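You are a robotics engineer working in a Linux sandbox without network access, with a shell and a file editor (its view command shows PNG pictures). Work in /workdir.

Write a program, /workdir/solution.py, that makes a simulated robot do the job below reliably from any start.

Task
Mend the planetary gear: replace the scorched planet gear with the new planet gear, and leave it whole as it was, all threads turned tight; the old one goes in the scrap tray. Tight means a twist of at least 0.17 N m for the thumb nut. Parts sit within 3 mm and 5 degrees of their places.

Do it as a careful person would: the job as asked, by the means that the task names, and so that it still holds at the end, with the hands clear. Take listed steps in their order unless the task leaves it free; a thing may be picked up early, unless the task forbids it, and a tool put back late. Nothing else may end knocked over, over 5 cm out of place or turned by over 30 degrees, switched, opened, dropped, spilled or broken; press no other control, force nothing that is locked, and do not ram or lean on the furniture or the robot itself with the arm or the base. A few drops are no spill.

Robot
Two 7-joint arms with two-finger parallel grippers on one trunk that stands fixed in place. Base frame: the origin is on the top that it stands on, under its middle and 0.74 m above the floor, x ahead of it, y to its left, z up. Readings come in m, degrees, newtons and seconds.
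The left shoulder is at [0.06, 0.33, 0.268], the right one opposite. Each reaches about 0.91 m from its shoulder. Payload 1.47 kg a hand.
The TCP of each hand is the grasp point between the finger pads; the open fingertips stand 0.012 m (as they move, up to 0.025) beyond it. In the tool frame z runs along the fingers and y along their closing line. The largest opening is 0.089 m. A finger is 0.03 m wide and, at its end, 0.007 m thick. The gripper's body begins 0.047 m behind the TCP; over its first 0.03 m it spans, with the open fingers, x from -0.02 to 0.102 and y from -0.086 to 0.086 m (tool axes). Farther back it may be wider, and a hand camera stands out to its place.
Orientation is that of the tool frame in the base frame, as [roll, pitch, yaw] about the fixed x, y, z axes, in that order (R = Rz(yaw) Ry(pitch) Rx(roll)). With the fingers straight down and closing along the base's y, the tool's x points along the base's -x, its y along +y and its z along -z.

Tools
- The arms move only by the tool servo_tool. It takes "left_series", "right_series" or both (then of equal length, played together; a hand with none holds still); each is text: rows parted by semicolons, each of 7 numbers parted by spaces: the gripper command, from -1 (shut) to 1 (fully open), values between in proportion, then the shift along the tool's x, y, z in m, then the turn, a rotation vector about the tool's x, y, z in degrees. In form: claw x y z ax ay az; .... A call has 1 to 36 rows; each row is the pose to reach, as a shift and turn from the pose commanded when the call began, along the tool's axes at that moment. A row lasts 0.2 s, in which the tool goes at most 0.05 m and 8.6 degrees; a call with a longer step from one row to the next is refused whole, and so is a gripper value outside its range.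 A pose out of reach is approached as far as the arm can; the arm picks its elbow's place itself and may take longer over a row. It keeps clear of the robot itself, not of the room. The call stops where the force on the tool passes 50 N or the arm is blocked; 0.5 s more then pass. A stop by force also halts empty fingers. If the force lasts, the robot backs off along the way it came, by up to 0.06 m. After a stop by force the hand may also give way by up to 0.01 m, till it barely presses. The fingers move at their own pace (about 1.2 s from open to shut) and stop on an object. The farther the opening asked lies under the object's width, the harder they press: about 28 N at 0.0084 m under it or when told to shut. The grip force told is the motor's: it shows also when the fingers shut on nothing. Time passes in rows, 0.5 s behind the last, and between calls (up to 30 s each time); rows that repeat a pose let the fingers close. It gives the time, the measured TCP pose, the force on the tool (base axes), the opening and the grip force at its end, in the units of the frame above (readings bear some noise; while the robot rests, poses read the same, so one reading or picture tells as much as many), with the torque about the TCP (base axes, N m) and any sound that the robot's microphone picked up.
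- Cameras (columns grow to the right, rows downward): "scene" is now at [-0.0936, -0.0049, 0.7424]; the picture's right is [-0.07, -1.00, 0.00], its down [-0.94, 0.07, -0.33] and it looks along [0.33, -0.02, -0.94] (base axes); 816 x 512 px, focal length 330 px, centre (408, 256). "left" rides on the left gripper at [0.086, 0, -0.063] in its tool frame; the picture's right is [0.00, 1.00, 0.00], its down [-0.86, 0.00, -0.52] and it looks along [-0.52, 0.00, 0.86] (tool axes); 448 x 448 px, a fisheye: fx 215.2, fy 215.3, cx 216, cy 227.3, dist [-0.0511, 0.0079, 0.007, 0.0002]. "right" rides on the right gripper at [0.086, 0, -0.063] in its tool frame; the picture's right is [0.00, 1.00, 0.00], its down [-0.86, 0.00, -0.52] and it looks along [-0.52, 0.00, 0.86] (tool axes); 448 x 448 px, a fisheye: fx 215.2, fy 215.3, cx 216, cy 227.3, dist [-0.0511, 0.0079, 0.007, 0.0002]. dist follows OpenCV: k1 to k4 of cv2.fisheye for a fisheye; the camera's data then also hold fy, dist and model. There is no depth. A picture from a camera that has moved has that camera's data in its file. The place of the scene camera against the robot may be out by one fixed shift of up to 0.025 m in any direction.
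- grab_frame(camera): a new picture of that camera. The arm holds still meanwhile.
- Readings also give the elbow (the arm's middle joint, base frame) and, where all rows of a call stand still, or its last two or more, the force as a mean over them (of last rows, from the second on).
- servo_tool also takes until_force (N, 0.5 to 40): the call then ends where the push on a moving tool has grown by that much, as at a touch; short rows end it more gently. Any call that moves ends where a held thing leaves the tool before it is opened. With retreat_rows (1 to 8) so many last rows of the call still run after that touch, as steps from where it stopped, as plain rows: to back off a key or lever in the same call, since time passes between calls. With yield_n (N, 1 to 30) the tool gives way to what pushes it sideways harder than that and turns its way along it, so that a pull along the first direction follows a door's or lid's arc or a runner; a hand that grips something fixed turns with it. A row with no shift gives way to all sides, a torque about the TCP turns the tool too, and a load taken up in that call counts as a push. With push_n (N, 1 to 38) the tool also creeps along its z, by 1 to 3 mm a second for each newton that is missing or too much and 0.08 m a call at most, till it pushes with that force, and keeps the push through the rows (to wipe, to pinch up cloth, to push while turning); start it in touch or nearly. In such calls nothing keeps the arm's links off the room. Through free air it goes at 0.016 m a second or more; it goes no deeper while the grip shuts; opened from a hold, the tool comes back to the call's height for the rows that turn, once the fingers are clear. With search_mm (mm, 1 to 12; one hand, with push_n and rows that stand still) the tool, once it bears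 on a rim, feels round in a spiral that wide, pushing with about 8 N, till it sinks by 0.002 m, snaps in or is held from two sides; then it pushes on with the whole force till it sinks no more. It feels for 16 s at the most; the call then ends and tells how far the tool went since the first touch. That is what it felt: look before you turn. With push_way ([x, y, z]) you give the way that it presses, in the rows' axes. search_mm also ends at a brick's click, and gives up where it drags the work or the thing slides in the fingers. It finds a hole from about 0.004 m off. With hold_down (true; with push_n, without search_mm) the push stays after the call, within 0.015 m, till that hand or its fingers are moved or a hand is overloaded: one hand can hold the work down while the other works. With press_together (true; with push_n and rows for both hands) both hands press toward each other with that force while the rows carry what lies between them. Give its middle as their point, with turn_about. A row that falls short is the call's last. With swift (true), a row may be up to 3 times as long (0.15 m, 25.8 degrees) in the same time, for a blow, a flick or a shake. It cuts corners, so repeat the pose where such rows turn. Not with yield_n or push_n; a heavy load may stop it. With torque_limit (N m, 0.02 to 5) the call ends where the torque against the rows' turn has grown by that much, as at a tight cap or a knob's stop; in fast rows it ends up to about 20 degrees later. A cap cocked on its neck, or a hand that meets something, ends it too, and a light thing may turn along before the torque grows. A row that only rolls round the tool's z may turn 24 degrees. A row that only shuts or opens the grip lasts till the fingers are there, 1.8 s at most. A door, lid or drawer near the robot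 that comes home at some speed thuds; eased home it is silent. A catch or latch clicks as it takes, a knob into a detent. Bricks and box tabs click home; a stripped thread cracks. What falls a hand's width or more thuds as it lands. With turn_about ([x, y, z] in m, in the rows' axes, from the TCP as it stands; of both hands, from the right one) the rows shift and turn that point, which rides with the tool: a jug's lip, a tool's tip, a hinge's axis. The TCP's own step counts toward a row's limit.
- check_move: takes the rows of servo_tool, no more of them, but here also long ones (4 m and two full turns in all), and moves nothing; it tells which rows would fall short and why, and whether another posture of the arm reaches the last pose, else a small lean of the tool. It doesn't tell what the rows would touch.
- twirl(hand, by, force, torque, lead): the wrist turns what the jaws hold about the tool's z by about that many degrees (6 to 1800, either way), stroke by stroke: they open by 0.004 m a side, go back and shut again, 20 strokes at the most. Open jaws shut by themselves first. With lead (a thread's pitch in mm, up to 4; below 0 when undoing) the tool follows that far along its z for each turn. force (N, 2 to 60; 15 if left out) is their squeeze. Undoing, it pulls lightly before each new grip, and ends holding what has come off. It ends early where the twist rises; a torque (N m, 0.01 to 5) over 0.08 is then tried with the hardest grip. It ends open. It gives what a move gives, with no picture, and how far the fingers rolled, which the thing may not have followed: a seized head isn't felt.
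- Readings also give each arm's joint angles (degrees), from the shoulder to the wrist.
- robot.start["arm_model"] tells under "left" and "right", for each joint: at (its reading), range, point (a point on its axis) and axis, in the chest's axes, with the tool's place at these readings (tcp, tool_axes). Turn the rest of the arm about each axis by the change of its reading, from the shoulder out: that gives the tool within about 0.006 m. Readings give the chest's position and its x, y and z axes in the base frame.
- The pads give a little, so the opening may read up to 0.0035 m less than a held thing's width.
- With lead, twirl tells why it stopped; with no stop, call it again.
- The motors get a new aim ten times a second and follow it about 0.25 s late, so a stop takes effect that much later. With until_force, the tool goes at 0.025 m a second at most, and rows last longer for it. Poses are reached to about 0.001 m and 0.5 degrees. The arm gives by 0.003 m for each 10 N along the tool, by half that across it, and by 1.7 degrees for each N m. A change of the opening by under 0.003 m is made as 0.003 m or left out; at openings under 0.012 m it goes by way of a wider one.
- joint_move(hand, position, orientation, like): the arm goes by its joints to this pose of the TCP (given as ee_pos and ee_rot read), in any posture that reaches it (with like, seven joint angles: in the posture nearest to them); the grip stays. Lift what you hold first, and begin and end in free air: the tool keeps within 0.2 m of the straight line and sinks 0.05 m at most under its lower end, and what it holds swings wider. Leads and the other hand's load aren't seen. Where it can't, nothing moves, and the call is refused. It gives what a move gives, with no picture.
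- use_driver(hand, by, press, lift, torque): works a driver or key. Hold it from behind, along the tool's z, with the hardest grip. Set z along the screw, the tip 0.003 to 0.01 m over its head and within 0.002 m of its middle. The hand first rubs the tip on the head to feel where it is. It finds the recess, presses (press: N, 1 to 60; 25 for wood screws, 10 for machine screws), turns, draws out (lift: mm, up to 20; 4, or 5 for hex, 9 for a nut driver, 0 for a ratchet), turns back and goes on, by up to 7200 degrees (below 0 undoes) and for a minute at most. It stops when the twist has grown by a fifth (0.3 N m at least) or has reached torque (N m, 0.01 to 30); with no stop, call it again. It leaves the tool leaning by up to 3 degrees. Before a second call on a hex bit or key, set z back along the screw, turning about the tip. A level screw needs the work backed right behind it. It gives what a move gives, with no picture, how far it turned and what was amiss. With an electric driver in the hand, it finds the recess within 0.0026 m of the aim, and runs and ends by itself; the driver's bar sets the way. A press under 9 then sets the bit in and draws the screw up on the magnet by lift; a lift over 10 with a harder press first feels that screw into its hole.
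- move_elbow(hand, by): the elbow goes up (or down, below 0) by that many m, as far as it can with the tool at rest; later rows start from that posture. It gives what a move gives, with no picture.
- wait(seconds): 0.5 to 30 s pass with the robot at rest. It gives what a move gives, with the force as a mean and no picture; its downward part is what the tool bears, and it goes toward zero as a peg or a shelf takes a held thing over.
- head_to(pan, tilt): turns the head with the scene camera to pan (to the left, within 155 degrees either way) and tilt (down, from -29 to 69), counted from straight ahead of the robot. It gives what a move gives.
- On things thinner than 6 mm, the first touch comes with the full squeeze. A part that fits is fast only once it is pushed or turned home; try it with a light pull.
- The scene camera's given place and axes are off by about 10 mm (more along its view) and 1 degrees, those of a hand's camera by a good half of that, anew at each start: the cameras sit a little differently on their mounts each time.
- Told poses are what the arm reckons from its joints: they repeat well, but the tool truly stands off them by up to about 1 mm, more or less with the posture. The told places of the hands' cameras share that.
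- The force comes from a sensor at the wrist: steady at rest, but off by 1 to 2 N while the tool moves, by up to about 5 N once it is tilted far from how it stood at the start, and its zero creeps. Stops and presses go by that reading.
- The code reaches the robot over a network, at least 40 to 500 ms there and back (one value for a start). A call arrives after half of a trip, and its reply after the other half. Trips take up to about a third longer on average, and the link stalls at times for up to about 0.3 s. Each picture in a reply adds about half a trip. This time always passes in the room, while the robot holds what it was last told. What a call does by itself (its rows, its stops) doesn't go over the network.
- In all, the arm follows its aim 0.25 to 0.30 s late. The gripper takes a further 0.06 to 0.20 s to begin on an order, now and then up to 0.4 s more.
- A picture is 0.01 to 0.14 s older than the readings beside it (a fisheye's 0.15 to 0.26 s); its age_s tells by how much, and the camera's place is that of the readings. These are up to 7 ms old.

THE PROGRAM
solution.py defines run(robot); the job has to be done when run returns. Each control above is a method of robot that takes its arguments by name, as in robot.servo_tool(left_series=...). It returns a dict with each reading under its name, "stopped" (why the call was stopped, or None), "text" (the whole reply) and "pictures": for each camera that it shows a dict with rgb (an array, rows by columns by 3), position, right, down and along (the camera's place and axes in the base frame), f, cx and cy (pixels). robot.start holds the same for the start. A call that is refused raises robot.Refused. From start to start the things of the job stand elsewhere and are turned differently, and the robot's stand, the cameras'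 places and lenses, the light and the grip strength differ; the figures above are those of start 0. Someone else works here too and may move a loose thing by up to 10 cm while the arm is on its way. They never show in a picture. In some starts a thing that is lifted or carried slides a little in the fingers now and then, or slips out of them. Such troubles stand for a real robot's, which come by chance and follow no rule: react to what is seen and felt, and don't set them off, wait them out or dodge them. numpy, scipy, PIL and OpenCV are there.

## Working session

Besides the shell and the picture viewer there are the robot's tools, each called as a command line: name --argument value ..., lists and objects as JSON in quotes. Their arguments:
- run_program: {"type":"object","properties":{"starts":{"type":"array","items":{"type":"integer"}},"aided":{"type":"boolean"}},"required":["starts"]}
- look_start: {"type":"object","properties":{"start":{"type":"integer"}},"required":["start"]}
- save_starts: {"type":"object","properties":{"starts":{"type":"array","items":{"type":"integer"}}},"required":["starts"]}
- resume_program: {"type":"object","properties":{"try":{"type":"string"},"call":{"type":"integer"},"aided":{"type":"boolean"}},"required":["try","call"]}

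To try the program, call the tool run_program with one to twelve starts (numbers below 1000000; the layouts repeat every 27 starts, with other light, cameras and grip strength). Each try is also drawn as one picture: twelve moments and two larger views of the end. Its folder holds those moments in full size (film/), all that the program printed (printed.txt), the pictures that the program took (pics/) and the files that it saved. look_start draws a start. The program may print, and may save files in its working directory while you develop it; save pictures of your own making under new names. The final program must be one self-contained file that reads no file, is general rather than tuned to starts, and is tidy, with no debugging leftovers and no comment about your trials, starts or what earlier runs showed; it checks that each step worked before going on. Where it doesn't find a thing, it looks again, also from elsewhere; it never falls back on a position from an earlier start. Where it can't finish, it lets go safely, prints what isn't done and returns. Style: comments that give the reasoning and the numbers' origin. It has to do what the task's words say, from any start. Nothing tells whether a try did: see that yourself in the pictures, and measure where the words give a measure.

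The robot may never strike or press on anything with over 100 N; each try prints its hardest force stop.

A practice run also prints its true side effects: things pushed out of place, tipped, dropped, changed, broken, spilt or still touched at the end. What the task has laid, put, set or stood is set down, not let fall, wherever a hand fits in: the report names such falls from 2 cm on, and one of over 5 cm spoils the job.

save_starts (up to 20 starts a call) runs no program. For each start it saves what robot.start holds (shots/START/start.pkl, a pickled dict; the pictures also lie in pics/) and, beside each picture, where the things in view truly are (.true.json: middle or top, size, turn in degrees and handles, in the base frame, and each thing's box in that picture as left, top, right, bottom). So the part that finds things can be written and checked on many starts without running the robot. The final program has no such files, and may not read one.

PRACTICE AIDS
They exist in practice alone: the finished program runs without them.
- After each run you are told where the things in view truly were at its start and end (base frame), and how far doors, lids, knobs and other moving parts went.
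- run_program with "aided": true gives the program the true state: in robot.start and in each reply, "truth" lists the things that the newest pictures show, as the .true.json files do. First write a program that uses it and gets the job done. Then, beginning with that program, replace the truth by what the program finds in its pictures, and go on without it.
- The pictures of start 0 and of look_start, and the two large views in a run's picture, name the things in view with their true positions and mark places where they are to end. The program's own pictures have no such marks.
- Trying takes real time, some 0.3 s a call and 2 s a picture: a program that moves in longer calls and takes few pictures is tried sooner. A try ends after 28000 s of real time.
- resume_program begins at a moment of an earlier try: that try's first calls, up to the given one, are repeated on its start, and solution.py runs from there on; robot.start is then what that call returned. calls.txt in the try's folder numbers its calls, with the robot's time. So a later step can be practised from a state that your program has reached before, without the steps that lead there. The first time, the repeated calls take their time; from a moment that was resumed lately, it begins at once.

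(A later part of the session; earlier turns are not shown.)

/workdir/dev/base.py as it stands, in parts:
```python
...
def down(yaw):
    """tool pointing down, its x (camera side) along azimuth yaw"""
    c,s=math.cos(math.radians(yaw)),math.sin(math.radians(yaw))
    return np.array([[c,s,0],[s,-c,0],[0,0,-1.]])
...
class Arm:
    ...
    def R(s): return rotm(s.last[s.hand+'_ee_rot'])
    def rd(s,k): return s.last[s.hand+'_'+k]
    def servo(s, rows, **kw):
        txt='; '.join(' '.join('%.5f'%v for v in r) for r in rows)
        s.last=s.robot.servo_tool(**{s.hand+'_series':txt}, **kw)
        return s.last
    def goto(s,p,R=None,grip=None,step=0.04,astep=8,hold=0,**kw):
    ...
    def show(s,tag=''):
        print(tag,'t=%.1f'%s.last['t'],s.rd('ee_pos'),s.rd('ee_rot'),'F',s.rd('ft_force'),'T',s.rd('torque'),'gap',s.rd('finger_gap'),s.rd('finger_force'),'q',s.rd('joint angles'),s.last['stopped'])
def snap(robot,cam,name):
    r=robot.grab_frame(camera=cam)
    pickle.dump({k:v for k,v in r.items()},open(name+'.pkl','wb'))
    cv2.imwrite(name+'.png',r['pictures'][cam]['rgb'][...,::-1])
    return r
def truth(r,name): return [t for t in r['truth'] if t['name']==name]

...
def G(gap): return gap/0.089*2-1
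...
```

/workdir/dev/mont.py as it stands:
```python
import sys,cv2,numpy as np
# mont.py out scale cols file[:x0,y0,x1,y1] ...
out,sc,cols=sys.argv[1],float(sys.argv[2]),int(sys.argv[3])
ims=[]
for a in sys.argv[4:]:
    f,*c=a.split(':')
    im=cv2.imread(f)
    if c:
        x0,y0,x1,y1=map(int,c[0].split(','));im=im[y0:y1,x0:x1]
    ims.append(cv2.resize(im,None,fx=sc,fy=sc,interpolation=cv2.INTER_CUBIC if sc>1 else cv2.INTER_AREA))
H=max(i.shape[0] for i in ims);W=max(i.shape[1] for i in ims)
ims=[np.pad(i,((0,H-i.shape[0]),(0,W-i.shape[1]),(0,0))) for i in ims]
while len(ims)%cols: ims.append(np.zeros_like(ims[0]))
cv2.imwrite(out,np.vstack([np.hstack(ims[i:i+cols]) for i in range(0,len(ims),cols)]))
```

```bash
cd /workdir; cat dev/base.py > solution.py; cat >> solution.py <<'E'
import time
def run(robot):
    s=robot.start
    c=np.array(truth(s,'ring gear')[0]['centre'])
    L=Arm(robot,'left'); A=Arm(robot,'right')
    L.goto(L.p+[0,0,0.06]); L.goto([0.285,0.72,0.37],down(-120)); L.show()
    A.goto([0.25,-0.1,0.3],down(120))
    A.goto([c[0]+0.03,c[1],0.14],down(20)); A.goto([c[0]+0.03,c[1],0.13],down(0))
    p0=A.p; R0=A.R; cum=np.zeros(3)
    seq=[(0,0,0),(0,0,2),(0,0,2),(0.3,0,0),(0.3,0,0),(0.3,0,0),(-0.3,0,0),(-0.3,0,0),(-0.3,0,0),(-0.1,0,0),(0.1,0,0),(0,0.3,0),(0,0.3,0),(0,0.3,0),(0,-0.3,0),(0,-0.3,0),(0,-0.3,0),(0,0,-5),(0,0,5),(0,0,-5),(0,0,5),(0.5,0,-5),(0,0,5),(0,0.5,-5),(0,0,5),(0,0,0),(0,0,0),(3,0,0),(-3,0,0),(3,0,0),(-3,0,0)]
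    for d in seq:
        d=np.array(d)/1000; cum+=d
        A.servo([[1,*d,0,0,0]])
        print(d*1000,np.round((down(0).T@(A.p-p0)-cum)*1000,1),A.rd('ee_rot'),A.rd('joint angles'))
    snap(robot,'scene','s')
    A.goto([c[0]+0.03,c[1],0.13],down(0))
    for n in truth(s,'thumb nut'):
        for sg in (1,-1):
            d=A.R.T@(np.array([*n['centre'][:2],0.077])-A.p)
            rows=[[G(0.032),*d,0,0,sg*10*i] for i in range(0,18)]
            r=robot.check_move(right_series='; '.join(' '.join('%.5f'%v for v in r) for r in rows))
            print(n['centre'],sg,r['text'][:330])
    print(r.keys())
E
```

```text
(no output)
```

run_program --starts '[10,0,5]' --aided true

```text
start 10: the program ran to its end; ended at 48 s after 44 calls; force stops 0; side effects: none; picture: runs/011_start10/film.png
truly, at the start (base frame, m): ring gear middle [0.145, 0.015, 0.022], turned -180.0 degrees; planet gear middle [0.1, 0.015, 0.026], turned -170.0 degrees; planet gear middle [0.168, -0.024, 0.026], turned -50.0 degrees; planet gear middle [0.292, 0.029, 0.012], turned 80.0 degrees; sun gear middle [0.145, 0.015, 0.045], turned -180.0 degrees; planet carrier middle [0.134, 0.015, 0.049], turned 90.0 degrees; thumb nut middle [0.1, 0.015, 0.056], turned 90.0 degrees; thumb nut middle [0.167, -0.024, 0.056], turned 90.0 degrees; thumb nut middle [0.168, 0.054, 0.056], turned 90.0 degrees; hand wheel middle [0.145, 0.015, 0.078], turned -180.0 degrees; scorched planet gear middle [0.167, 0.054, 0.026], turned 70.0 degrees; scrap top [0.175, 0.186, 0.004], turned -78.0 degrees; scrap tray middle [0.175, 0.186, 0.012], turned -78.0 degrees
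truly, at the end (base frame, m): ring gear middle [0.145, 0.015, 0.022], turned -180.0 degrees; planet gear middle [0.1, 0.015, 0.026], turned -170.0 degrees; planet gear middle [0.168, -0.024, 0.026], turned -50.0 degrees; planet gear middle [0.292, 0.029, 0.012], turned 80.0 degrees; sun gear middle [0.145, 0.015, 0.045], turned -180.0 degrees; planet carrier middle [0.134, 0.015, 0.049], turned 90.0 degrees; thumb nut middle [0.1, 0.015, 0.056], turned 90.0 degrees; thumb nut middle [0.167, -0.024, 0.056], turned 90.0 degrees; thumb nut middle [0.168, 0.054, 0.056], turned 90.0 degrees; hand wheel middle [0.145, 0.015, 0.078], turned -180.0 degrees; scorched planet gear middle [0.167, 0.054, 0.026], turned 70.0 degrees; scrap top [0.175, 0.186, 0.004], turned -78.0 degrees; scrap tray middle [0.175, 0.186, 0.012], turned -78.0 degrees; leaflet middle [-0.21, 0.02, 0.133], turned 91.0 degrees; gripper plate middle [0.185, 0.79, 0.024], turned 94.0 degrees; adapter disc middle [0.29, 0.85, 0.007], turned 110.0 degrees
9.0, 49.1]
[ 0.  -0.3  0. ] [ 0.1 -0.1  0.1] [-179.9, -0.3, 0.2] [8.6, -24.4, 62.8, 146.3, 28.8, 49.0, 49.1]
[ 0.  -0.3  0. ] [-0.2 -0.8  0.3] [-179.9, -0.3, 0.2] [8.4, -24.2, 63.0, 146.1, 28.7, 49.0, 49.3]
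[ 0.  -0.3  0. ] [-0.2 -0.4  0.3] [-179.9, -0.3, 0.2] [8.4, -24.2, 63.0, 146.1, 28.7, 49.0, 49.3]
[ 0.  0. -5.] [-0.4 -0.  -0. ] [-179.9, -0.3, 0.2] [9.1, -25.1, 61.9, 145.8, 28.9, 50.1, 49.0]
[0. 0. 5.] [-0.7 -0.8 -0.1] [180.0, -0.2, 0.2] [7.5, -24.8, 63.8, 145.9, 29.5, 49.4, 48.7]
[ 0.  0. -5.] [-0.5 -0.  -0.4] [-179.9, -0.3, 0.2] [8.3, -25.8, 62.7, 145.7, 29.7, 50.5, 48.4]
[0. 0. 5.] [-0.3 -0.2 -0.1] [180.0, -0.2, 0.2] [7.6, -24.8, 63.7, 146.0, 29.4, 49.4, 48.7]
[ 0.5  0.  -5. ] [-0.7 -0.1 -0. ] [-179.9, -0.3, 0.2] [8.3, -25.7, 62.7, 145.7, 29.6, 50.5, 48.4]
[0. 0. 5.] [-0.6 -0.2 -0.4] [180.0, -0.2, 0.2] [7.6, -24.8, 63.7, 146.0, 29.4, 49.3, 48.7]
[ 0.   0.5 -5. ] [-0.8 -0.6  0.2] [-179.9, -0.3, 0.2] [8.3, -25.6, 62.7, 145.7, 29.5, 50.4, 48.5]
[0. 0. 5.] [-0.4 -0.2  0.2] [-179.9, -0.2, 0.2] [7.7, -24.8, 63.5, 146.1, 29.4, 49.3, 48.6]
[0. 0. 0.] [-0.4 -0.1  0.2] [-179.9, -0.3, 0.2] [7.8, -24.8, 63.5, 146.2, 29.4, 49.3, 48.6]
[0. 0. 0.] [-0.4 -0.2  0.2] [-179.9, -0.3, 0.2] [7.8, -24.8, 63.5, 146.2, 29.4, 49.3, 48.6]
[3. 0. 0.] [-0.5 -0.7  0.4] [-179.9, -0.3, 0.2] [7.2, -24.3, 63.6, 145.9, 29.0, 49.1, 48.5]
[-3.  0.  0.] [ 0.1 -0.5  0.4] [-179.9, -0.3, 0.2] [7.7, -24.7, 63.5, 146.1, 29.3, 49.2, 48.7]
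[3. 0. 0.] [-0.1 -0.9  0.2] [-179.9, -0.2, 0.2] [7.1, -24.2, 63.7, 145.9, 28.9, 49.0, 48.6]
[-3.  0.  0.] [ 0.1 -0.4  0. ] [-179.9, -0.3, 0.2] [7.7, -24.7, 63.5, 146.1, 29.3, 49.2, 48.7]
[0.1, 0.015, 0.056] 1 right hand would fall short: row 17, 18 (row 17: joint 2, 7 at its end (1 is at the shoulder); short by 0.001 m and 12.0 degrees; no clear posture reaches the last pose from here; it does with the tool turned by [-12.0, 9.0, 0.0] degrees about the base axes)
[0.1, 0.015, 0.056] -1 every row is in reach
[0.167, -0.024, 0.056] 1 right hand would fall short: row 18 (row 18: joint 7 at its end (1 is at the shoulder); short by 0.0 m and 9.0 degrees; another posture of the arm reaches the last pose)
[0.167, -0.024, 0.056] -1 every row is in reach
[0.168, 0.054, 0.056] 1 right hand would fall short: row 17, 18 (row 17: the arm would meet the robot's body; short by 0.0 m and 13.0 degrees; another posture of the arm reaches the last pose)
[0.168, 0.054, 0.056] -1 every row is in reach
dict_keys(['stopped', 'text', 'every row is in reach', 'truth', 'pictures'])

start 0: the program ran to its end; ended at 37 s after 44 calls; force stops 0; side effects: none; picture: runs/011_start0/film.png
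truly, at the start (base frame, m): ring gear middle [0.145, -0.035, 0.022], turned -180.0 degrees; planet gear middle [0.1, -0.035, 0.026], turned -170.0 degrees; planet gear middle [0.168, -0.074, 0.026], turned -50.0 degrees; planet gear middle [0.268, 0.085, 0.012], turned 5.0 degrees; sun gear middle [0.145, -0.035, 0.045], turned -180.0 degrees; planet carrier middle [0.134, -0.035, 0.049], turned 90.0 degrees; thumb nut middle [0.1, -0.035, 0.056], turned 90.0 degrees; thumb nut middle [0.167, -0.074, 0.056], turned 90.0 degrees; thumb nut middle [0.168, 0.004, 0.056], turned 90.0 degrees; hand wheel middle [0.145, -0.035, 0.078], turned -180.0 degrees; scorched planet gear middle [0.167, 0.004, 0.026], turned 70.0 degrees; scrap top [0.22, 0.24, 0.004], turned 90.0 degrees; scrap tray middle [0.22, 0.24, 0.012], turned 90.0 degrees
truly, at the end (base frame, m): ring gear middle [0.145, -0.035, 0.022], turned -180.0 degrees; planet gear middle [0.1, -0.035, 0.026], turned -170.0 degrees; planet gear middle [0.168, -0.074, 0.026], turned -50.0 degrees; planet gear middle [0.268, 0.085, 0.012], turned 5.0 degrees; sun gear middle [0.145, -0.035, 0.045], turned -180.0 degrees; planet carrier middle [0.134, -0.035, 0.049], turned 90.0 degrees; thumb nut middle [0.1, -0.035, 0.056], turned 90.0 degrees; thumb nut middle [0.167, -0.074, 0.056], turned 90.0 degrees; thumb nut middle [0.168, 0.004, 0.056], turned 90.0 degrees; hand wheel middle [0.145, -0.035, 0.078], turned -180.0 degrees; scorched planet gear middle [0.167, 0.004, 0.026], turned 70.0 degrees; scrap top [0.22, 0.24, 0.004], turned 90.0 degrees; scrap tray middle [0.22, 0.24, 0.012], turned 90.0 degrees; leaflet middle [-0.188, 0.008, 0.133], turned 89.0 degrees; adapter disc middle [0.29, 0.8, 0.007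], turned 110.0 degrees; gripper plate middle [0.185, 0.74, 0.024], turned 94.0 degrees
0.1, 0.0] [23.1, -29.9, 46.7, 155.1, 28.3, 49.8, 46.7]
[ 0.  -0.3  0. ] [ 0.4 -0.1  0.1] [-179.8, -0.1, 0.0] [23.0, -29.6, 46.9, 154.9, 28.2, 49.8, 46.8]
[ 0.  0. -5.] [ 0.2  0.4 -0.3] [-179.8, -0.1, 0.0] [23.4, -30.6, 46.1, 154.6, 28.2, 51.0, 46.7]
[0. 0. 5.] [ 0.4 -0.3  0.5] [-179.8, 0.0, 0.0] [23.0, -29.5, 46.9, 154.9, 28.2, 49.7, 46.8]
[ 0.  0. -5.] [-0.   0.4 -0.1] [-179.8, -0.1, 0.0] [23.4, -30.5, 46.1, 154.6, 28.2, 51.0, 46.7]
[0. 0. 5.] [ 0.3 -0.   0.4] [-179.8, -0.1, 0.0] [23.0, -29.6, 46.8, 154.9, 28.2, 49.8, 46.8]
[ 0.5  0.  -5. ] [-0.5  0.3  0.2] [-179.8, -0.1, 0.0] [23.4, -30.5, 46.1, 154.6, 28.1, 51.0, 46.7]
[0. 0. 5.] [-0.1 -0.2  0.5] [-179.8, -0.1, 0.0] [23.0, -29.5, 46.8, 154.9, 28.1, 49.7, 46.8]
[ 0.   0.5 -5. ] [-0.1  0.   0.3] [-179.8, -0.1, 0.0] [23.4, -30.5, 46.1, 154.6, 28.1, 50.9, 46.7]
[0. 0. 5.] [0.2 0.2 0.1] [-179.8, -0.1, 0.0] [23.2, -29.7, 46.6, 155.0, 28.2, 49.8, 46.7]
[0. 0. 0.] [0.1 0.3 0.1] [-179.8, -0.1, 0.0] [23.2, -29.8, 46.6, 155.0, 28.2, 49.8, 46.7]
[0. 0. 0.] [0.1 0.3 0.1] [-179.8, -0.1, 0.0] [23.2, -29.7, 46.6, 155.0, 28.2, 49.8, 46.7]
[3. 0. 0.] [0.2 0.7 0.1] [-179.8, 0.0, 0.0] [22.8, -29.4, 46.4, 154.9, 27.9, 49.7, 46.5]
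[-3.  0.  0.] [0.  0.1 0.2] [-179.8, -0.1, 0.0] [23.2, -29.7, 46.6, 155.0, 28.1, 49.8, 46.8]
[3. 0. 0.] [0.2 0.5 0.3] [-179.8, 0.0, 0.0] [22.8, -29.3, 46.4, 154.9, 27.8, 49.6, 46.5]
[-3.  0.  0.] [-0.2  0.1  0.1] [-179.8, -0.1, 0.0] [23.3, -29.7, 46.6, 155.0, 28.1, 49.8, 46.8]
[0.1, -0.035, 0.056] 1 right hand would fall short: row 17, 18 (row 17: joint 2, 7 at its end (1 is at the shoulder); short by 0.001 m and 9.0 degrees; another posture of the arm reaches the last pose)
[0.1, -0.035, 0.056] -1 right hand would fall short: row 17, 18 (row 17: the arm would meet the robot's body; short by 0.0 m and 10.0 degrees; no clear posture reaches the last pose from here; it does with the tool turned by [-9.0, 12.0, 0.0] degrees about the base axes)
[0.167, -0.074, 0.056] 1 right hand would fall short: row 18 (row 18: joint 2, 7 at its end (1 is at the shoulder); short by 0.001 m and 4.0 degrees; another posture of the arm reaches the last pose)
[0.167, -0.074, 0.056] -1 every row is in reach
[0.168, 0.004, 0.056] 1 right hand would fall short: row 18 (row 18: joint 7 at its end (1 is at the shoulder); short by 0.0 m and 12.0 degrees; another posture of the arm reaches the last pose)
[0.168, 0.004, 0.056] -1 every row is in reach
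dict_keys(['stopped', 'text', 'every row is in reach', 'truth', 'pictures'])

start 5: the program ran to its end; ended at 49 s after 44 calls; force stops 0; side effects: none; picture: runs/011_start5/film.png
truly, at the start (base frame, m): ring gear middle [0.145, -0.085, 0.022], turned -180.0 degrees; planet gear middle [0.1, -0.085, 0.026], turned -170.0 degrees; planet gear middle [0.168, -0.124, 0.026], turned -50.0 degrees; planet gear middle [0.18, 0.079, 0.012], turned 97.0 degrees; sun gear middle [0.145, -0.085, 0.045], turned -180.0 degrees; planet carrier middle [0.134, -0.085, 0.049], turned 90.0 degrees; thumb nut middle [0.1, -0.085, 0.056], turned 90.0 degrees; thumb nut middle [0.167, -0.124, 0.056], turned 90.0 degrees; thumb nut middle [0.168, -0.046, 0.056], turned 90.0 degrees; hand wheel middle [0.145, -0.085, 0.078], turned -180.0 degrees; scorched planet gear middle [0.167, -0.046, 0.026], turned 70.0 degrees; scrap top [0.22, 0.19, 0.004], turned 90.0 degrees; scrap tray middle [0.22, 0.19, 0.012], turned 90.0 degrees
truly, at the end (base frame, m): ring gear middle [0.145, -0.085, 0.022], turned -180.0 degrees; planet gear middle [0.1, -0.085, 0.026], turned -170.0 degrees; planet gear middle [0.168, -0.124, 0.026], turned -50.0 degrees; planet gear middle [0.18, 0.079, 0.012], turned 97.0 degrees; sun gear middle [0.145, -0.085, 0.045], turned -180.0 degrees; planet carrier middle [0.134, -0.085, 0.049], turned 90.0 degrees; thumb nut middle [0.1, -0.085, 0.056], turned 90.0 degrees; thumb nut middle [0.167, -0.124, 0.056], turned 90.0 degrees; thumb nut middle [0.168, -0.046, 0.056], turned 90.0 degrees; hand wheel middle [0.145, -0.085, 0.078], turned -180.0 degrees; scorched planet gear middle [0.167, -0.046, 0.026], turned 70.0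 degrees; scrap top [0.22, 0.19, 0.004], turned 90.0 degrees; scrap tray middle [0.22, 0.19, 0.012], turned 90.0 degrees; leaflet middle [-0.175, 0.009, 0.133], turned 94.0 degrees; adapter disc middle [0.29, 0.75, 0.007], turned 110.0 degrees; gripper plate middle [0.185, 0.69, 0.024], turned 94.0 degrees
[-0.8 -0.5 -0.4] [-179.9, 0.0, 0.2] [44.4, -34.6, 22.1, 163.9, 16.4, 49.8, 52.0]
[ 0.  -0.3  0. ] [-0.8 -0.4 -0.4] [-179.9, 0.1, 0.1] [44.4, -34.4, 22.2, 163.8, 16.4, 49.8, 52.1]
[ 0.  -0.3  0. ] [-0.7 -0.1 -0.4] [-179.9, 0.1, 0.1] [44.4, -34.4, 22.2, 163.8, 16.4, 49.8, 52.1]
[ 0.  -0.3  0. ] [-0.7  0.2 -0.4] [-179.9, 0.1, 0.1] [44.4, -34.4, 22.2, 163.8, 16.4, 49.8, 52.1]
[ 0.  0. -5.] [-0.8  0.2 -0.4] [-179.9, 0.1, 0.1] [44.4, -35.2, 22.0, 163.3, 16.2, 51.0, 52.1]
[0. 0. 5.] [-0.5 -0.4 -0.2] [180.0, 0.1, 0.1] [44.3, -34.2, 22.3, 163.7, 16.4, 49.7, 52.1]
[ 0.  0. -5.] [-0.5 -0.1 -0.7] [-179.9, 0.1, 0.1] [44.3, -35.2, 22.0, 163.3, 16.3, 51.0, 52.1]
[0. 0. 5.] [-0.7 -0.4 -0.3] [180.0, 0.1, 0.1] [44.2, -34.3, 22.3, 163.6, 16.4, 49.8, 52.1]
[ 0.5  0.  -5. ] [-0.3 -0.4 -0.3] [-179.9, 0.1, 0.1] [44.1, -34.9, 22.0, 163.2, 16.2, 50.8, 52.0]
[0. 0. 5.] [-0.8 -0.6 -0.9] [-179.9, 0.1, 0.1] [44.2, -34.3, 22.3, 163.6, 16.4, 49.8, 52.1]
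[ 0.   0.5 -5. ] [-0.5  0.1 -0.5] [-179.9, 0.1, 0.1] [44.2, -35.3, 22.0, 163.3, 16.2, 51.0, 51.9]
[0. 0. 5.] [-0.2 -0.4 -0.2] [-179.9, 0.1, 0.1] [44.1, -34.3, 22.3, 163.7, 16.4, 49.7, 51.9]
[0. 0. 0.] [-0.2 -0.3 -0.3] [-179.9, 0.1, 0.1] [44.1, -34.4, 22.2, 163.7, 16.4, 49.7, 51.9]
[0. 0. 0.] [-0.2 -0.3 -0.3] [-179.9, 0.1, 0.1] [44.1, -34.4, 22.2, 163.7, 16.4, 49.7, 51.9]
[3. 0. 0.] [-0.2 -0.3 -0.1] [-179.9, 0.1, 0.1] [43.7, -34.0, 22.0, 163.5, 16.1, 49.6, 51.5]
[-3.  0.  0.] [ 0.1 -0.3 -0.3] [-179.9, 0.0, 0.1] [44.1, -34.3, 22.3, 163.7, 16.4, 49.7, 51.9]
[3. 0. 0.] [-0.4 -0.3 -0.1] [-179.9, 0.1, 0.1] [43.8, -34.0, 22.1, 163.6, 16.2, 49.5, 51.6]
[-3.  0.  0.] [-0.2 -0.3 -0.1] [-179.9, 0.0, 0.1] [44.1, -34.3, 22.3, 163.7, 16.4, 49.7, 51.9]
[0.1, -0.085, 0.056] 1 right hand would fall short: row 15, 16, 17, 18 (row 15: the arm would meet the robot's body; short by 0.0 m and 5.0 degrees; another posture of the arm reaches the last pose)
[0.1, -0.085, 0.056] -1 every row is in reach
[0.167, -0.124, 0.056] 1 right hand would fall short: row 16, 17, 18 (row 16: the arm would meet the robot's body; short by 0.0 m and 8.0 degrees; another posture of the arm reaches the last pose)
[0.167, -0.124, 0.056] -1 every row is in reach
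[0.168, -0.046, 0.056] 1 right hand would fall short: row 18 (row 18: joint 2, 7 at its end (1 is at the shoulder); short by 0.001 m and 6.0 degrees; another posture of the arm reaches the last pose)
[0.168, -0.046, 0.056] -1 every row is in reach
dict_keys(['stopped', 'text', 'every row is in reach', 'truth', 'pictures'])
```

```bash
cd /workdir; cat runs/011*/printed.txt; ls -l --time-style=full-iso runs/01[123]*/printed.txt
```

```text
 t=4.2 [0.2846, 0.7197, 0.3707] [-180.0, -0.1, -119.8] F [0.3, -0.5, -0.5] T [0.07, 0.04, 0.0] gap 0.0889 0.1 q [31.7, -29.2, -70.4, 97.5, -27.4, 92.8, -157.3] None
[0. 0. 0.] [ 0.1  0.  -0.2] [-179.8, -0.1, 0.0] [23.2, -30.4, 46.4, 154.6, 28.2, 50.8, 46.7]
[0. 0. 2.] [ 0.2 -0.2  0. ] [-179.8, -0.1, 0.0] [23.1, -30.0, 46.6, 154.7, 28.2, 50.3, 46.8]
[0. 0. 2.] [0.2 0.1 0.4] [-179.8, 0.0, 0.0] [23.0, -29.7, 46.8, 154.9, 28.3, 49.8, 46.8]
[0.3 0.  0. ] [ 0.  -0.1  0.2] [-179.8, -0.1, 0.0] [23.0, -29.7, 46.8, 154.9, 28.2, 49.8, 46.8]
[0.3 0.  0. ] [-0.3 -0.1  0.2] [-179.8, -0.1, 0.0] [23.0, -29.7, 46.8, 154.9, 28.2, 49.8, 46.8]
[0.3 0.  0. ] [0.6 0.1 0.1] [-179.8, -0.1, 0.0] [22.9, -29.5, 46.8, 154.9, 28.1, 49.7, 46.7]
[-0.3  0.   0. ] [0.9 0.  0.1] [-179.8, -0.1, 0.0] [22.9, -29.6, 46.8, 154.9, 28.1, 49.7, 46.7]
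[-0.3  0.   0. ] [0.1 0.1 0.1] [-179.8, -0.1, 0.0] [23.0, -29.7, 46.9, 154.9, 28.2, 49.8, 46.8]
[-0.3  0.   0. ] [0.5 0.1 0.2] [-179.8, -0.1, 0.0] [23.0, -29.7, 46.8, 154.9, 28.2, 49.8, 46.8]
[-0.1  0.   0. ] [0.6 0.1 0.1] [-179.8, -0.1, 0.0] [23.0, -29.7, 46.8, 154.9, 28.2, 49.8, 46.8]
[0.1 0.  0. ] [0.5 0.1 0.1] [-179.8, -0.1, 0.0] [23.0, -29.7, 46.8, 154.9, 28.2, 49.8, 46.8]
[0.  0.3 0. ] [ 0.5 -0.2  0.1] [-179.8, -0.1, 0.0] [23.0, -29.7, 46.8, 154.9, 28.2, 49.8, 46.8]
[0.  0.3 0. ] [0.5 0.5 0.4] [-179.8, -0.1, 0.0] [23.1, -29.9, 46.7, 155.1, 28.3, 49.8, 46.6]
[0.  0.3 0. ] [0.5 0.2 0.4] [-179.8, -0.1, 0.0] [23.1, -29.9, 46.7, 155.1, 28.3, 49.8, 46.7]
[ 0.  -0.3  0. ] [0.5 0.5 0.4] [-179.8, -0.1, 0.0] [23.1, -29.9, 46.7, 155.1, 28.3, 49.8, 46.7]
[ 0.  -0.3  0. ] [0.5 0.8 0.4] [-179.8, -0.1, 0.0] [23.1, -29.9, 46.7, 155.1, 28.3, 49.8, 46.7]
[ 0.  -0.3  0. ] [ 0.4 -0.1  0.1] [-179.8, -0.1, 0.0] [23.0, -29.6, 46.9, 154.9, 28.2, 49.8, 46.8]
[ 0.  0. -5.] [ 0.2  0.4 -0.3] [-179.8, -0.1, 0.0] [23.4, -30.6, 46.1, 154.6, 28.2, 51.0, 46.7]
[0. 0. 5.] [ 0.4 -0.3  0.5] [-179.8, 0.0, 0.0] [23.0, -29.5, 46.9, 154.9, 28.2, 49.7, 46.8]
[ 0.  0. -5.] [-0.   0.4 -0.1] [-179.8, -0.1, 0.0] [23.4, -30.5, 46.1, 154.6, 28.2, 51.0, 46.7]
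[0. 0. 5.] [ 0.3 -0.   0.4] [-179.8, -0.1, 0.0] [23.0, -29.6, 46.8, 154.9, 28.2, 49.8, 46.8]
[ 0.5  0.  -5. ] [-0.5  0.3  0.2] [-179.8, -0.1, 0.0] [23.4, -30.5, 46.1, 154.6, 28.1, 51.0, 46.7]
[0. 0. 5.] [-0.1 -0.2  0.5] [-179.8, -0.1, 0.0] [23.0, -29.5, 46.8, 154.9, 28.1, 49.7, 46.8]
[ 0.   0.5 -5. ] [-0.1  0.   0.3] [-179.8, -0.1, 0.0] [23.4, -30.5, 46.1, 154.6, 28.1, 50.9, 46.7]
[0. 0. 5.] [0.2 0.2 0.1] [-179.8, -0.1, 0.0] [23.2, -29.7, 46.6, 155.0, 28.2, 49.8, 46.7]
[0. 0. 0.] [0.1 0.3 0.1] [-179.8, -0.1, 0.0] [23.2, -29.8, 46.6, 155.0, 28.2, 49.8, 46.7]
[0. 0. 0.] [0.1 0.3 0.1] [-179.8, -0.1, 0.0] [23.2, -29.7, 46.6, 155.0, 28.2, 49.8, 46.7]
[3. 0. 0.] [0.2 0.7 0.1] [-179.8, 0.0, 0.0] [22.8, -29.4, 46.4, 154.9, 27.9, 49.7, 46.5]
[-3.  0.  0.] [0.  0.1 0.2] [-179.8, -0.1, 0.0] [23.2, -29.7, 46.6, 155.0, 28.1, 49.8, 46.8]
[3. 0. 0.] [0.2 0.5 0.3] [-179.8, 0.0, 0.0] [22.8, -29.3, 46.4, 154.9, 27.8, 49.6, 46.5]
[-3.  0.  0.] [-0.2  0.1  0.1] [-179.8, -0.1, 0.0] [23.3, -29.7, 46.6, 155.0, 28.1, 49.8, 46.8]
[0.1, -0.035, 0.056] 1 right hand would fall short: row 17, 18 (row 17: joint 2, 7 at its end (1 is at the shoulder); short by 0.001 m and 9.0 degrees; another posture of the arm reaches the last pose)
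[0.1, -0.035, 0.056] -1 right hand would fall short: row 17, 18 (row 17: the arm would meet the robot's body; short by 0.0 m and 10.0 degrees; no clear posture reaches the last pose from here; it does with the tool turned by [-9.0, 12.0, 0.0] degrees about the base axes)
[0.167, -0.074, 0.056] 1 right hand would fall short: row 18 (row 18: joint 2, 7 at its end (1 is at the shoulder); short by 0.001 m and 4.0 degrees; another posture of the arm reaches the last pose)
[0.167, -0.074, 0.056] -1 every row is in reach
[0.168, 0.004, 0.056] 1 right hand would fall short: row 18 (row 18: joint 7 at its end (1 is at the shoulder); short by 0.0 m and 12.0 degrees; another posture of the arm reaches the last pose)
[0.168, 0.004, 0.056] -1 every row is in reach
dict_keys(['stopped', 'text', 'every row is in reach', 'truth', 'pictures'])
 t=4.2 [0.2851, 0.7199, 0.3708] [179.8, -0.1, -120.0] F [0.1, -0.1, 0.1] T [0.01, 0.01, 0.01] gap 0.0888 0.1 q [46.1, -50.0, -64.7, 95.0, -46.1, 105.9, -143.3] None
[0. 0. 0.] [-0.2 -0.3 -0.3] [-179.9, -0.3, 0.2] [8.8, -24.9, 62.3, 145.8, 28.8, 49.9, 49.1]
[0. 0. 2.] [-0.3 -0.3  0. ] [-179.9, -0.3, 0.2] [8.5, -24.6, 62.7, 146.0, 28.7, 49.5, 49.2]
[0. 0. 2.] [-0.4 -0.3  0.2] [-179.9, -0.2, 0.2] [8.4, -24.2, 63.0, 146.1, 28.7, 49.0, 49.3]
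[0.3 0.  0. ] [-0.7 -0.4  0.1] [-179.9, -0.3, 0.2] [8.4, -24.3, 63.0, 146.1, 28.7, 49.0, 49.3]
[0.3 0.  0. ] [ 0.1 -0.5  0.2] [-179.9, -0.3, 0.2] [8.2, -24.1, 63.0, 146.1, 28.6, 48.9, 49.2]
[0.3 0.  0. ] [-0.2 -0.6  0.1] [-179.9, -0.3, 0.2] [8.2, -24.1, 63.0, 146.0, 28.6, 48.9, 49.2]
[-0.3  0.   0. ] [ 0.1 -0.6  0.1] [-179.9, -0.3, 0.2] [8.2, -24.1, 63.0, 146.0, 28.6, 48.9, 49.2]
[-0.3  0.   0. ] [-0.5 -0.4  0.1] [-179.9, -0.3, 0.2] [8.4, -24.3, 63.0, 146.1, 28.7, 49.0, 49.3]
[-0.3  0.   0. ] [-0.2 -0.4  0.1] [-179.9, -0.3, 0.2] [8.4, -24.2, 63.0, 146.1, 28.7, 49.0, 49.3]
[-0.1  0.   0. ] [-0.1 -0.3  0.1] [-179.9, -0.3, 0.2] [8.4, -24.2, 63.0, 146.1, 28.7, 49.0, 49.3]
[0.1 0.  0. ] [-0.2 -0.3  0.1] [-179.9, -0.3, 0.2] [8.4, -24.2, 63.0, 146.1, 28.7, 49.0, 49.3]
[0.  0.3 0. ] [-0.2 -0.7  0.1] [-179.9, -0.3, 0.2] [8.4, -24.2, 63.0, 146.1, 28.7, 49.0, 49.3]
[0.  0.3 0. ] [-0.2 -0.9  0.1] [-179.9, -0.3, 0.2] [8.4, -24.2, 63.0, 146.1, 28.7, 49.0, 49.3]
[0.  0.3 0. ] [-0.  -0.3  0.1] [-179.9, -0.3, 0.2] [8.6, -24.4, 62.7, 146.3, 28.8, 49.0, 49.1]
[ 0.  -0.3  0. ] [ 0.1 -0.1  0.1] [-179.9, -0.3, 0.2] [8.6, -24.4, 62.8, 146.3, 28.8, 49.0, 49.1]
[ 0.  -0.3  0. ] [-0.2 -0.8  0.3] [-179.9, -0.3, 0.2] [8.4, -24.2, 63.0, 146.1, 28.7, 49.0, 49.3]
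[ 0.  -0.3  0. ] [-0.2 -0.4  0.3] [-179.9, -0.3, 0.2] [8.4, -24.2, 63.0, 146.1, 28.7, 49.0, 49.3]
[ 0.  0. -5.] [-0.4 -0.  -0. ] [-179.9, -0.3, 0.2] [9.1, -25.1, 61.9, 145.8, 28.9, 50.1, 49.0]
[0. 0. 5.] [-0.7 -0.8 -0.1] [180.0, -0.2, 0.2] [7.5, -24.8, 63.8, 145.9, 29.5, 49.4, 48.7]
[ 0.  0. -5.] [-0.5 -0.  -0.4] [-179.9, -0.3, 0.2] [8.3, -25.8, 62.7, 145.7, 29.7, 50.5, 48.4]
[0. 0. 5.] [-0.3 -0.2 -0.1] [180.0, -0.2, 0.2] [7.6, -24.8, 63.7, 146.0, 29.4, 49.4, 48.7]
[ 0.5  0.  -5. ] [-0.7 -0.1 -0. ] [-179.9, -0.3, 0.2] [8.3, -25.7, 62.7, 145.7, 29.6, 50.5, 48.4]
[0. 0. 5.] [-0.6 -0.2 -0.4] [180.0, -0.2, 0.2] [7.6, -24.8, 63.7, 146.0, 29.4, 49.3, 48.7]
[ 0.   0.5 -5. ] [-0.8 -0.6  0.2] [-179.9, -0.3, 0.2] [8.3, -25.6, 62.7, 145.7, 29.5, 50.4, 48.5]
[0. 0. 5.] [-0.4 -0.2  0.2] [-179.9, -0.2, 0.2] [7.7, -24.8, 63.5, 146.1, 29.4, 49.3, 48.6]
[0. 0. 0.] [-0.4 -0.1  0.2] [-179.9, -0.3, 0.2] [7.8, -24.8, 63.5, 146.2, 29.4, 49.3, 48.6]
[0. 0. 0.] [-0.4 -0.2  0.2] [-179.9, -0.3, 0.2] [7.8, -24.8, 63.5, 146.2, 29.4, 49.3, 48.6]
[3. 0. 0.] [-0.5 -0.7  0.4] [-179.9, -0.3, 0.2] [7.2, -24.3, 63.6, 145.9, 29.0, 49.1, 48.5]
[-3.  0.  0.] [ 0.1 -0.5  0.4] [-179.9, -0.3, 0.2] [7.7, -24.7, 63.5, 146.1, 29.3, 49.2, 48.7]
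[3. 0. 0.] [-0.1 -0.9  0.2] [-179.9, -0.2, 0.2] [7.1, -24.2, 63.7, 145.9, 28.9, 49.0, 48.6]
[-3.  0.  0.] [ 0.1 -0.4  0. ] [-179.9, -0.3, 0.2] [7.7, -24.7, 63.5, 146.1, 29.3, 49.2, 48.7]
[0.1, 0.015, 0.056] 1 right hand would fall short: row 17, 18 (row 17: joint 2, 7 at its end (1 is at the shoulder); short by 0.001 m and 12.0 degrees; no clear posture reaches the last pose from here; it does with the tool turned by [-12.0, 9.0, 0.0] degrees about the base axes)
[0.1, 0.015, 0.056] -1 every row is in reach
[0.167, -0.024, 0.056] 1 right hand would fall short: row 18 (row 18: joint 7 at its end (1 is at the shoulder); short by 0.0 m and 9.0 degrees; another posture of the arm reaches the last pose)
[0.167, -0.024, 0.056] -1 every row is in reach
[0.168, 0.054, 0.056] 1 right hand would fall short: row 17, 18 (row 17: the arm would meet the robot's body; short by 0.0 m and 13.0 degrees; another posture of the arm reaches the last pose)
[0.168, 0.054, 0.056] -1 every row is in reach
dict_keys(['stopped', 'text', 'every row is in reach', 'truth', 'pictures'])
 t=5.5 [0.2851, 0.7203, 0.3712] [179.8, 0.1, -120.0] F [0.3, -0.2, -0.5] T [0.06, 0.06, 0.01] gap 0.0888 0.1 q [25.4, -21.8, -69.9, 98.1, -20.6, 89.7, -163.0] None
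[0. 0. 0.] [ 0.  -0.3 -0.3] [-179.9, 0.1, 0.1] [44.3, -34.9, 22.0, 163.3, 16.2, 50.7, 52.1]
[0. 0. 2.] [ 0.1 -0.5 -0.4] [-179.9, 0.1, 0.1] [44.3, -34.5, 22.1, 163.5, 16.2, 50.2, 52.1]
[0. 0. 2.] [ 0.  -0.3 -0.3] [-179.9, 0.1, 0.1] [44.3, -34.2, 22.2, 163.7, 16.3, 49.7, 52.1]
[0.3 0.  0. ] [-0.2 -0.3 -0.5] [-179.9, 0.1, 0.1] [44.3, -34.3, 22.2, 163.7, 16.3, 49.7, 52.1]
[0.3 0.  0. ] [-0.5 -0.3 -0.5] [-179.9, 0.1, 0.1] [44.3, -34.3, 22.2, 163.7, 16.3, 49.7, 52.1]
[0.3 0.  0. ] [-0.8 -0.3 -0.5] [-179.9, 0.1, 0.1] [44.3, -34.3, 22.2, 163.7, 16.3, 49.7, 52.1]
[-0.3  0.   0. ] [-0.5 -0.3 -0.5] [-179.9, 0.1, 0.1] [44.3, -34.3, 22.2, 163.7, 16.3, 49.7, 52.1]
[-0.3  0.   0. ] [-0.2 -0.3 -0.5] [-179.9, 0.1, 0.1] [44.3, -34.3, 22.2, 163.7, 16.3, 49.7, 52.1]
[-0.3  0.   0. ] [ 0.1 -0.3 -0.5] [-179.9, 0.1, 0.1] [44.3, -34.3, 22.2, 163.7, 16.3, 49.7, 52.1]
[-0.1  0.   0. ] [ 0.2 -0.3 -0.5] [-179.9, 0.1, 0.1] [44.3, -34.3, 22.2, 163.7, 16.3, 49.7, 52.1]
[0.1 0.  0. ] [ 0.1 -0.3 -0.5] [-179.9, 0.1, 0.1] [44.3, -34.3, 22.2, 163.7, 16.3, 49.7, 52.1]
[0.  0.3 0. ] [ 0.1 -0.6 -0.5] [-179.9, 0.1, 0.1] [44.3, -34.3, 22.2, 163.7, 16.3, 49.7, 52.1]
[0.  0.3 0. ] [ 0.1 -0.9 -0.5] [-179.9, 0.1, 0.1] [44.3, -34.3, 22.2, 163.7, 16.3, 49.7, 52.1]
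[0.  0.3 0. ] [-0.8 -0.5 -0.4] [-179.9, 0.0, 0.2] [44.4, -34.6, 22.1, 163.9, 16.4, 49.8, 52.0]
[ 0.  -0.3  0. ] [-0.8 -0.4 -0.4] [-179.9, 0.1, 0.1] [44.4, -34.4, 22.2, 163.8, 16.4, 49.8, 52.1]
[ 0.  -0.3  0. ] [-0.7 -0.1 -0.4] [-179.9, 0.1, 0.1] [44.4, -34.4, 22.2, 163.8, 16.4, 49.8, 52.1]
[ 0.  -0.3  0. ] [-0.7  0.2 -0.4] [-179.9, 0.1, 0.1] [44.4, -34.4, 22.2, 163.8, 16.4, 49.8, 52.1]
[ 0.  0. -5.] [-0.8  0.2 -0.4] [-179.9, 0.1, 0.1] [44.4, -35.2, 22.0, 163.3, 16.2, 51.0, 52.1]
[0. 0. 5.] [-0.5 -0.4 -0.2] [180.0, 0.1, 0.1] [44.3, -34.2, 22.3, 163.7, 16.4, 49.7, 52.1]
[ 0.  0. -5.] [-0.5 -0.1 -0.7] [-179.9, 0.1, 0.1] [44.3, -35.2, 22.0, 163.3, 16.3, 51.0, 52.1]
[0. 0. 5.] [-0.7 -0.4 -0.3] [180.0, 0.1, 0.1] [44.2, -34.3, 22.3, 163.6, 16.4, 49.8, 52.1]
[ 0.5  0.  -5. ] [-0.3 -0.4 -0.3] [-179.9, 0.1, 0.1] [44.1, -34.9, 22.0, 163.2, 16.2, 50.8, 52.0]
[0. 0. 5.] [-0.8 -0.6 -0.9] [-179.9, 0.1, 0.1] [44.2, -34.3, 22.3, 163.6, 16.4, 49.8, 52.1]
[ 0.   0.5 -5. ] [-0.5  0.1 -0.5] [-179.9, 0.1, 0.1] [44.2, -35.3, 22.0, 163.3, 16.2, 51.0, 51.9]
[0. 0. 5.] [-0.2 -0.4 -0.2] [-179.9, 0.1, 0.1] [44.1, -34.3, 22.3, 163.7, 16.4, 49.7, 51.9]
[0. 0. 0.] [-0.2 -0.3 -0.3] [-179.9, 0.1, 0.1] [44.1, -34.4, 22.2, 163.7, 16.4, 49.7, 51.9]
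[0. 0. 0.] [-0.2 -0.3 -0.3] [-179.9, 0.1, 0.1] [44.1, -34.4, 22.2, 163.7, 16.4, 49.7, 51.9]
[3. 0. 0.] [-0.2 -0.3 -0.1] [-179.9, 0.1, 0.1] [43.7, -34.0, 22.0, 163.5, 16.1, 49.6, 51.5]
[-3.  0.  0.] [ 0.1 -0.3 -0.3] [-179.9, 0.0, 0.1] [44.1, -34.3, 22.3, 163.7, 16.4, 49.7, 51.9]
[3. 0. 0.] [-0.4 -0.3 -0.1] [-179.9, 0.1, 0.1] [43.8, -34.0, 22.1, 163.6, 16.2, 49.5, 51.6]
[-3.  0.  0.] [-0.2 -0.3 -0.1] [-179.9, 0.0, 0.1] [44.1, -34.3, 22.3, 163.7, 16.4, 49.7, 51.9]
[0.1, -0.085, 0.056] 1 right hand would fall short: row 15, 16, 17, 18 (row 15: the arm would meet the robot's body; short by 0.0 m and 5.0 degrees; another posture of the arm reaches the last pose)
[0.1, -0.085, 0.056] -1 every row is in reach
[0.167, -0.124, 0.056] 1 right hand would fall short: row 16, 17, 18 (row 16: the arm would meet the robot's body; short by 0.0 m and 8.0 degrees; another posture of the arm reaches the last pose)
[0.167, -0.124, 0.056] -1 every row is in reach
[0.168, -0.046, 0.056] 1 right hand would fall short: row 18 (row 18: joint 2, 7 at its end (1 is at the shoulder); short by 0.001 m and 6.0 degrees; another posture of the arm reaches the last pose)
[0.168, -0.046, 0.056] -1 every row is in reach
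dict_keys(['stopped', 'text', 'every row is in reach', 'truth', 'pictures'])
-rw-r--r-- 1 agent agent 4121 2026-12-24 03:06:46.888930574 +0000 runs/011_start0/printed.txt
-rw-r--r-- 1 agent agent 3987 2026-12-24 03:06:53.352945091 +0000 runs/011_start10/printed.txt
-rw-r--r-- 1 agent agent 3916 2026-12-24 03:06:52.539900194 +0000 runs/011_start5/printed.txt
```

```bash
cd /workdir; python3 dev/mont.py pics/a.png 0.8 2 runs/011_start10/s.png runs/011_start5/s.png
```

```text
(no output)
```

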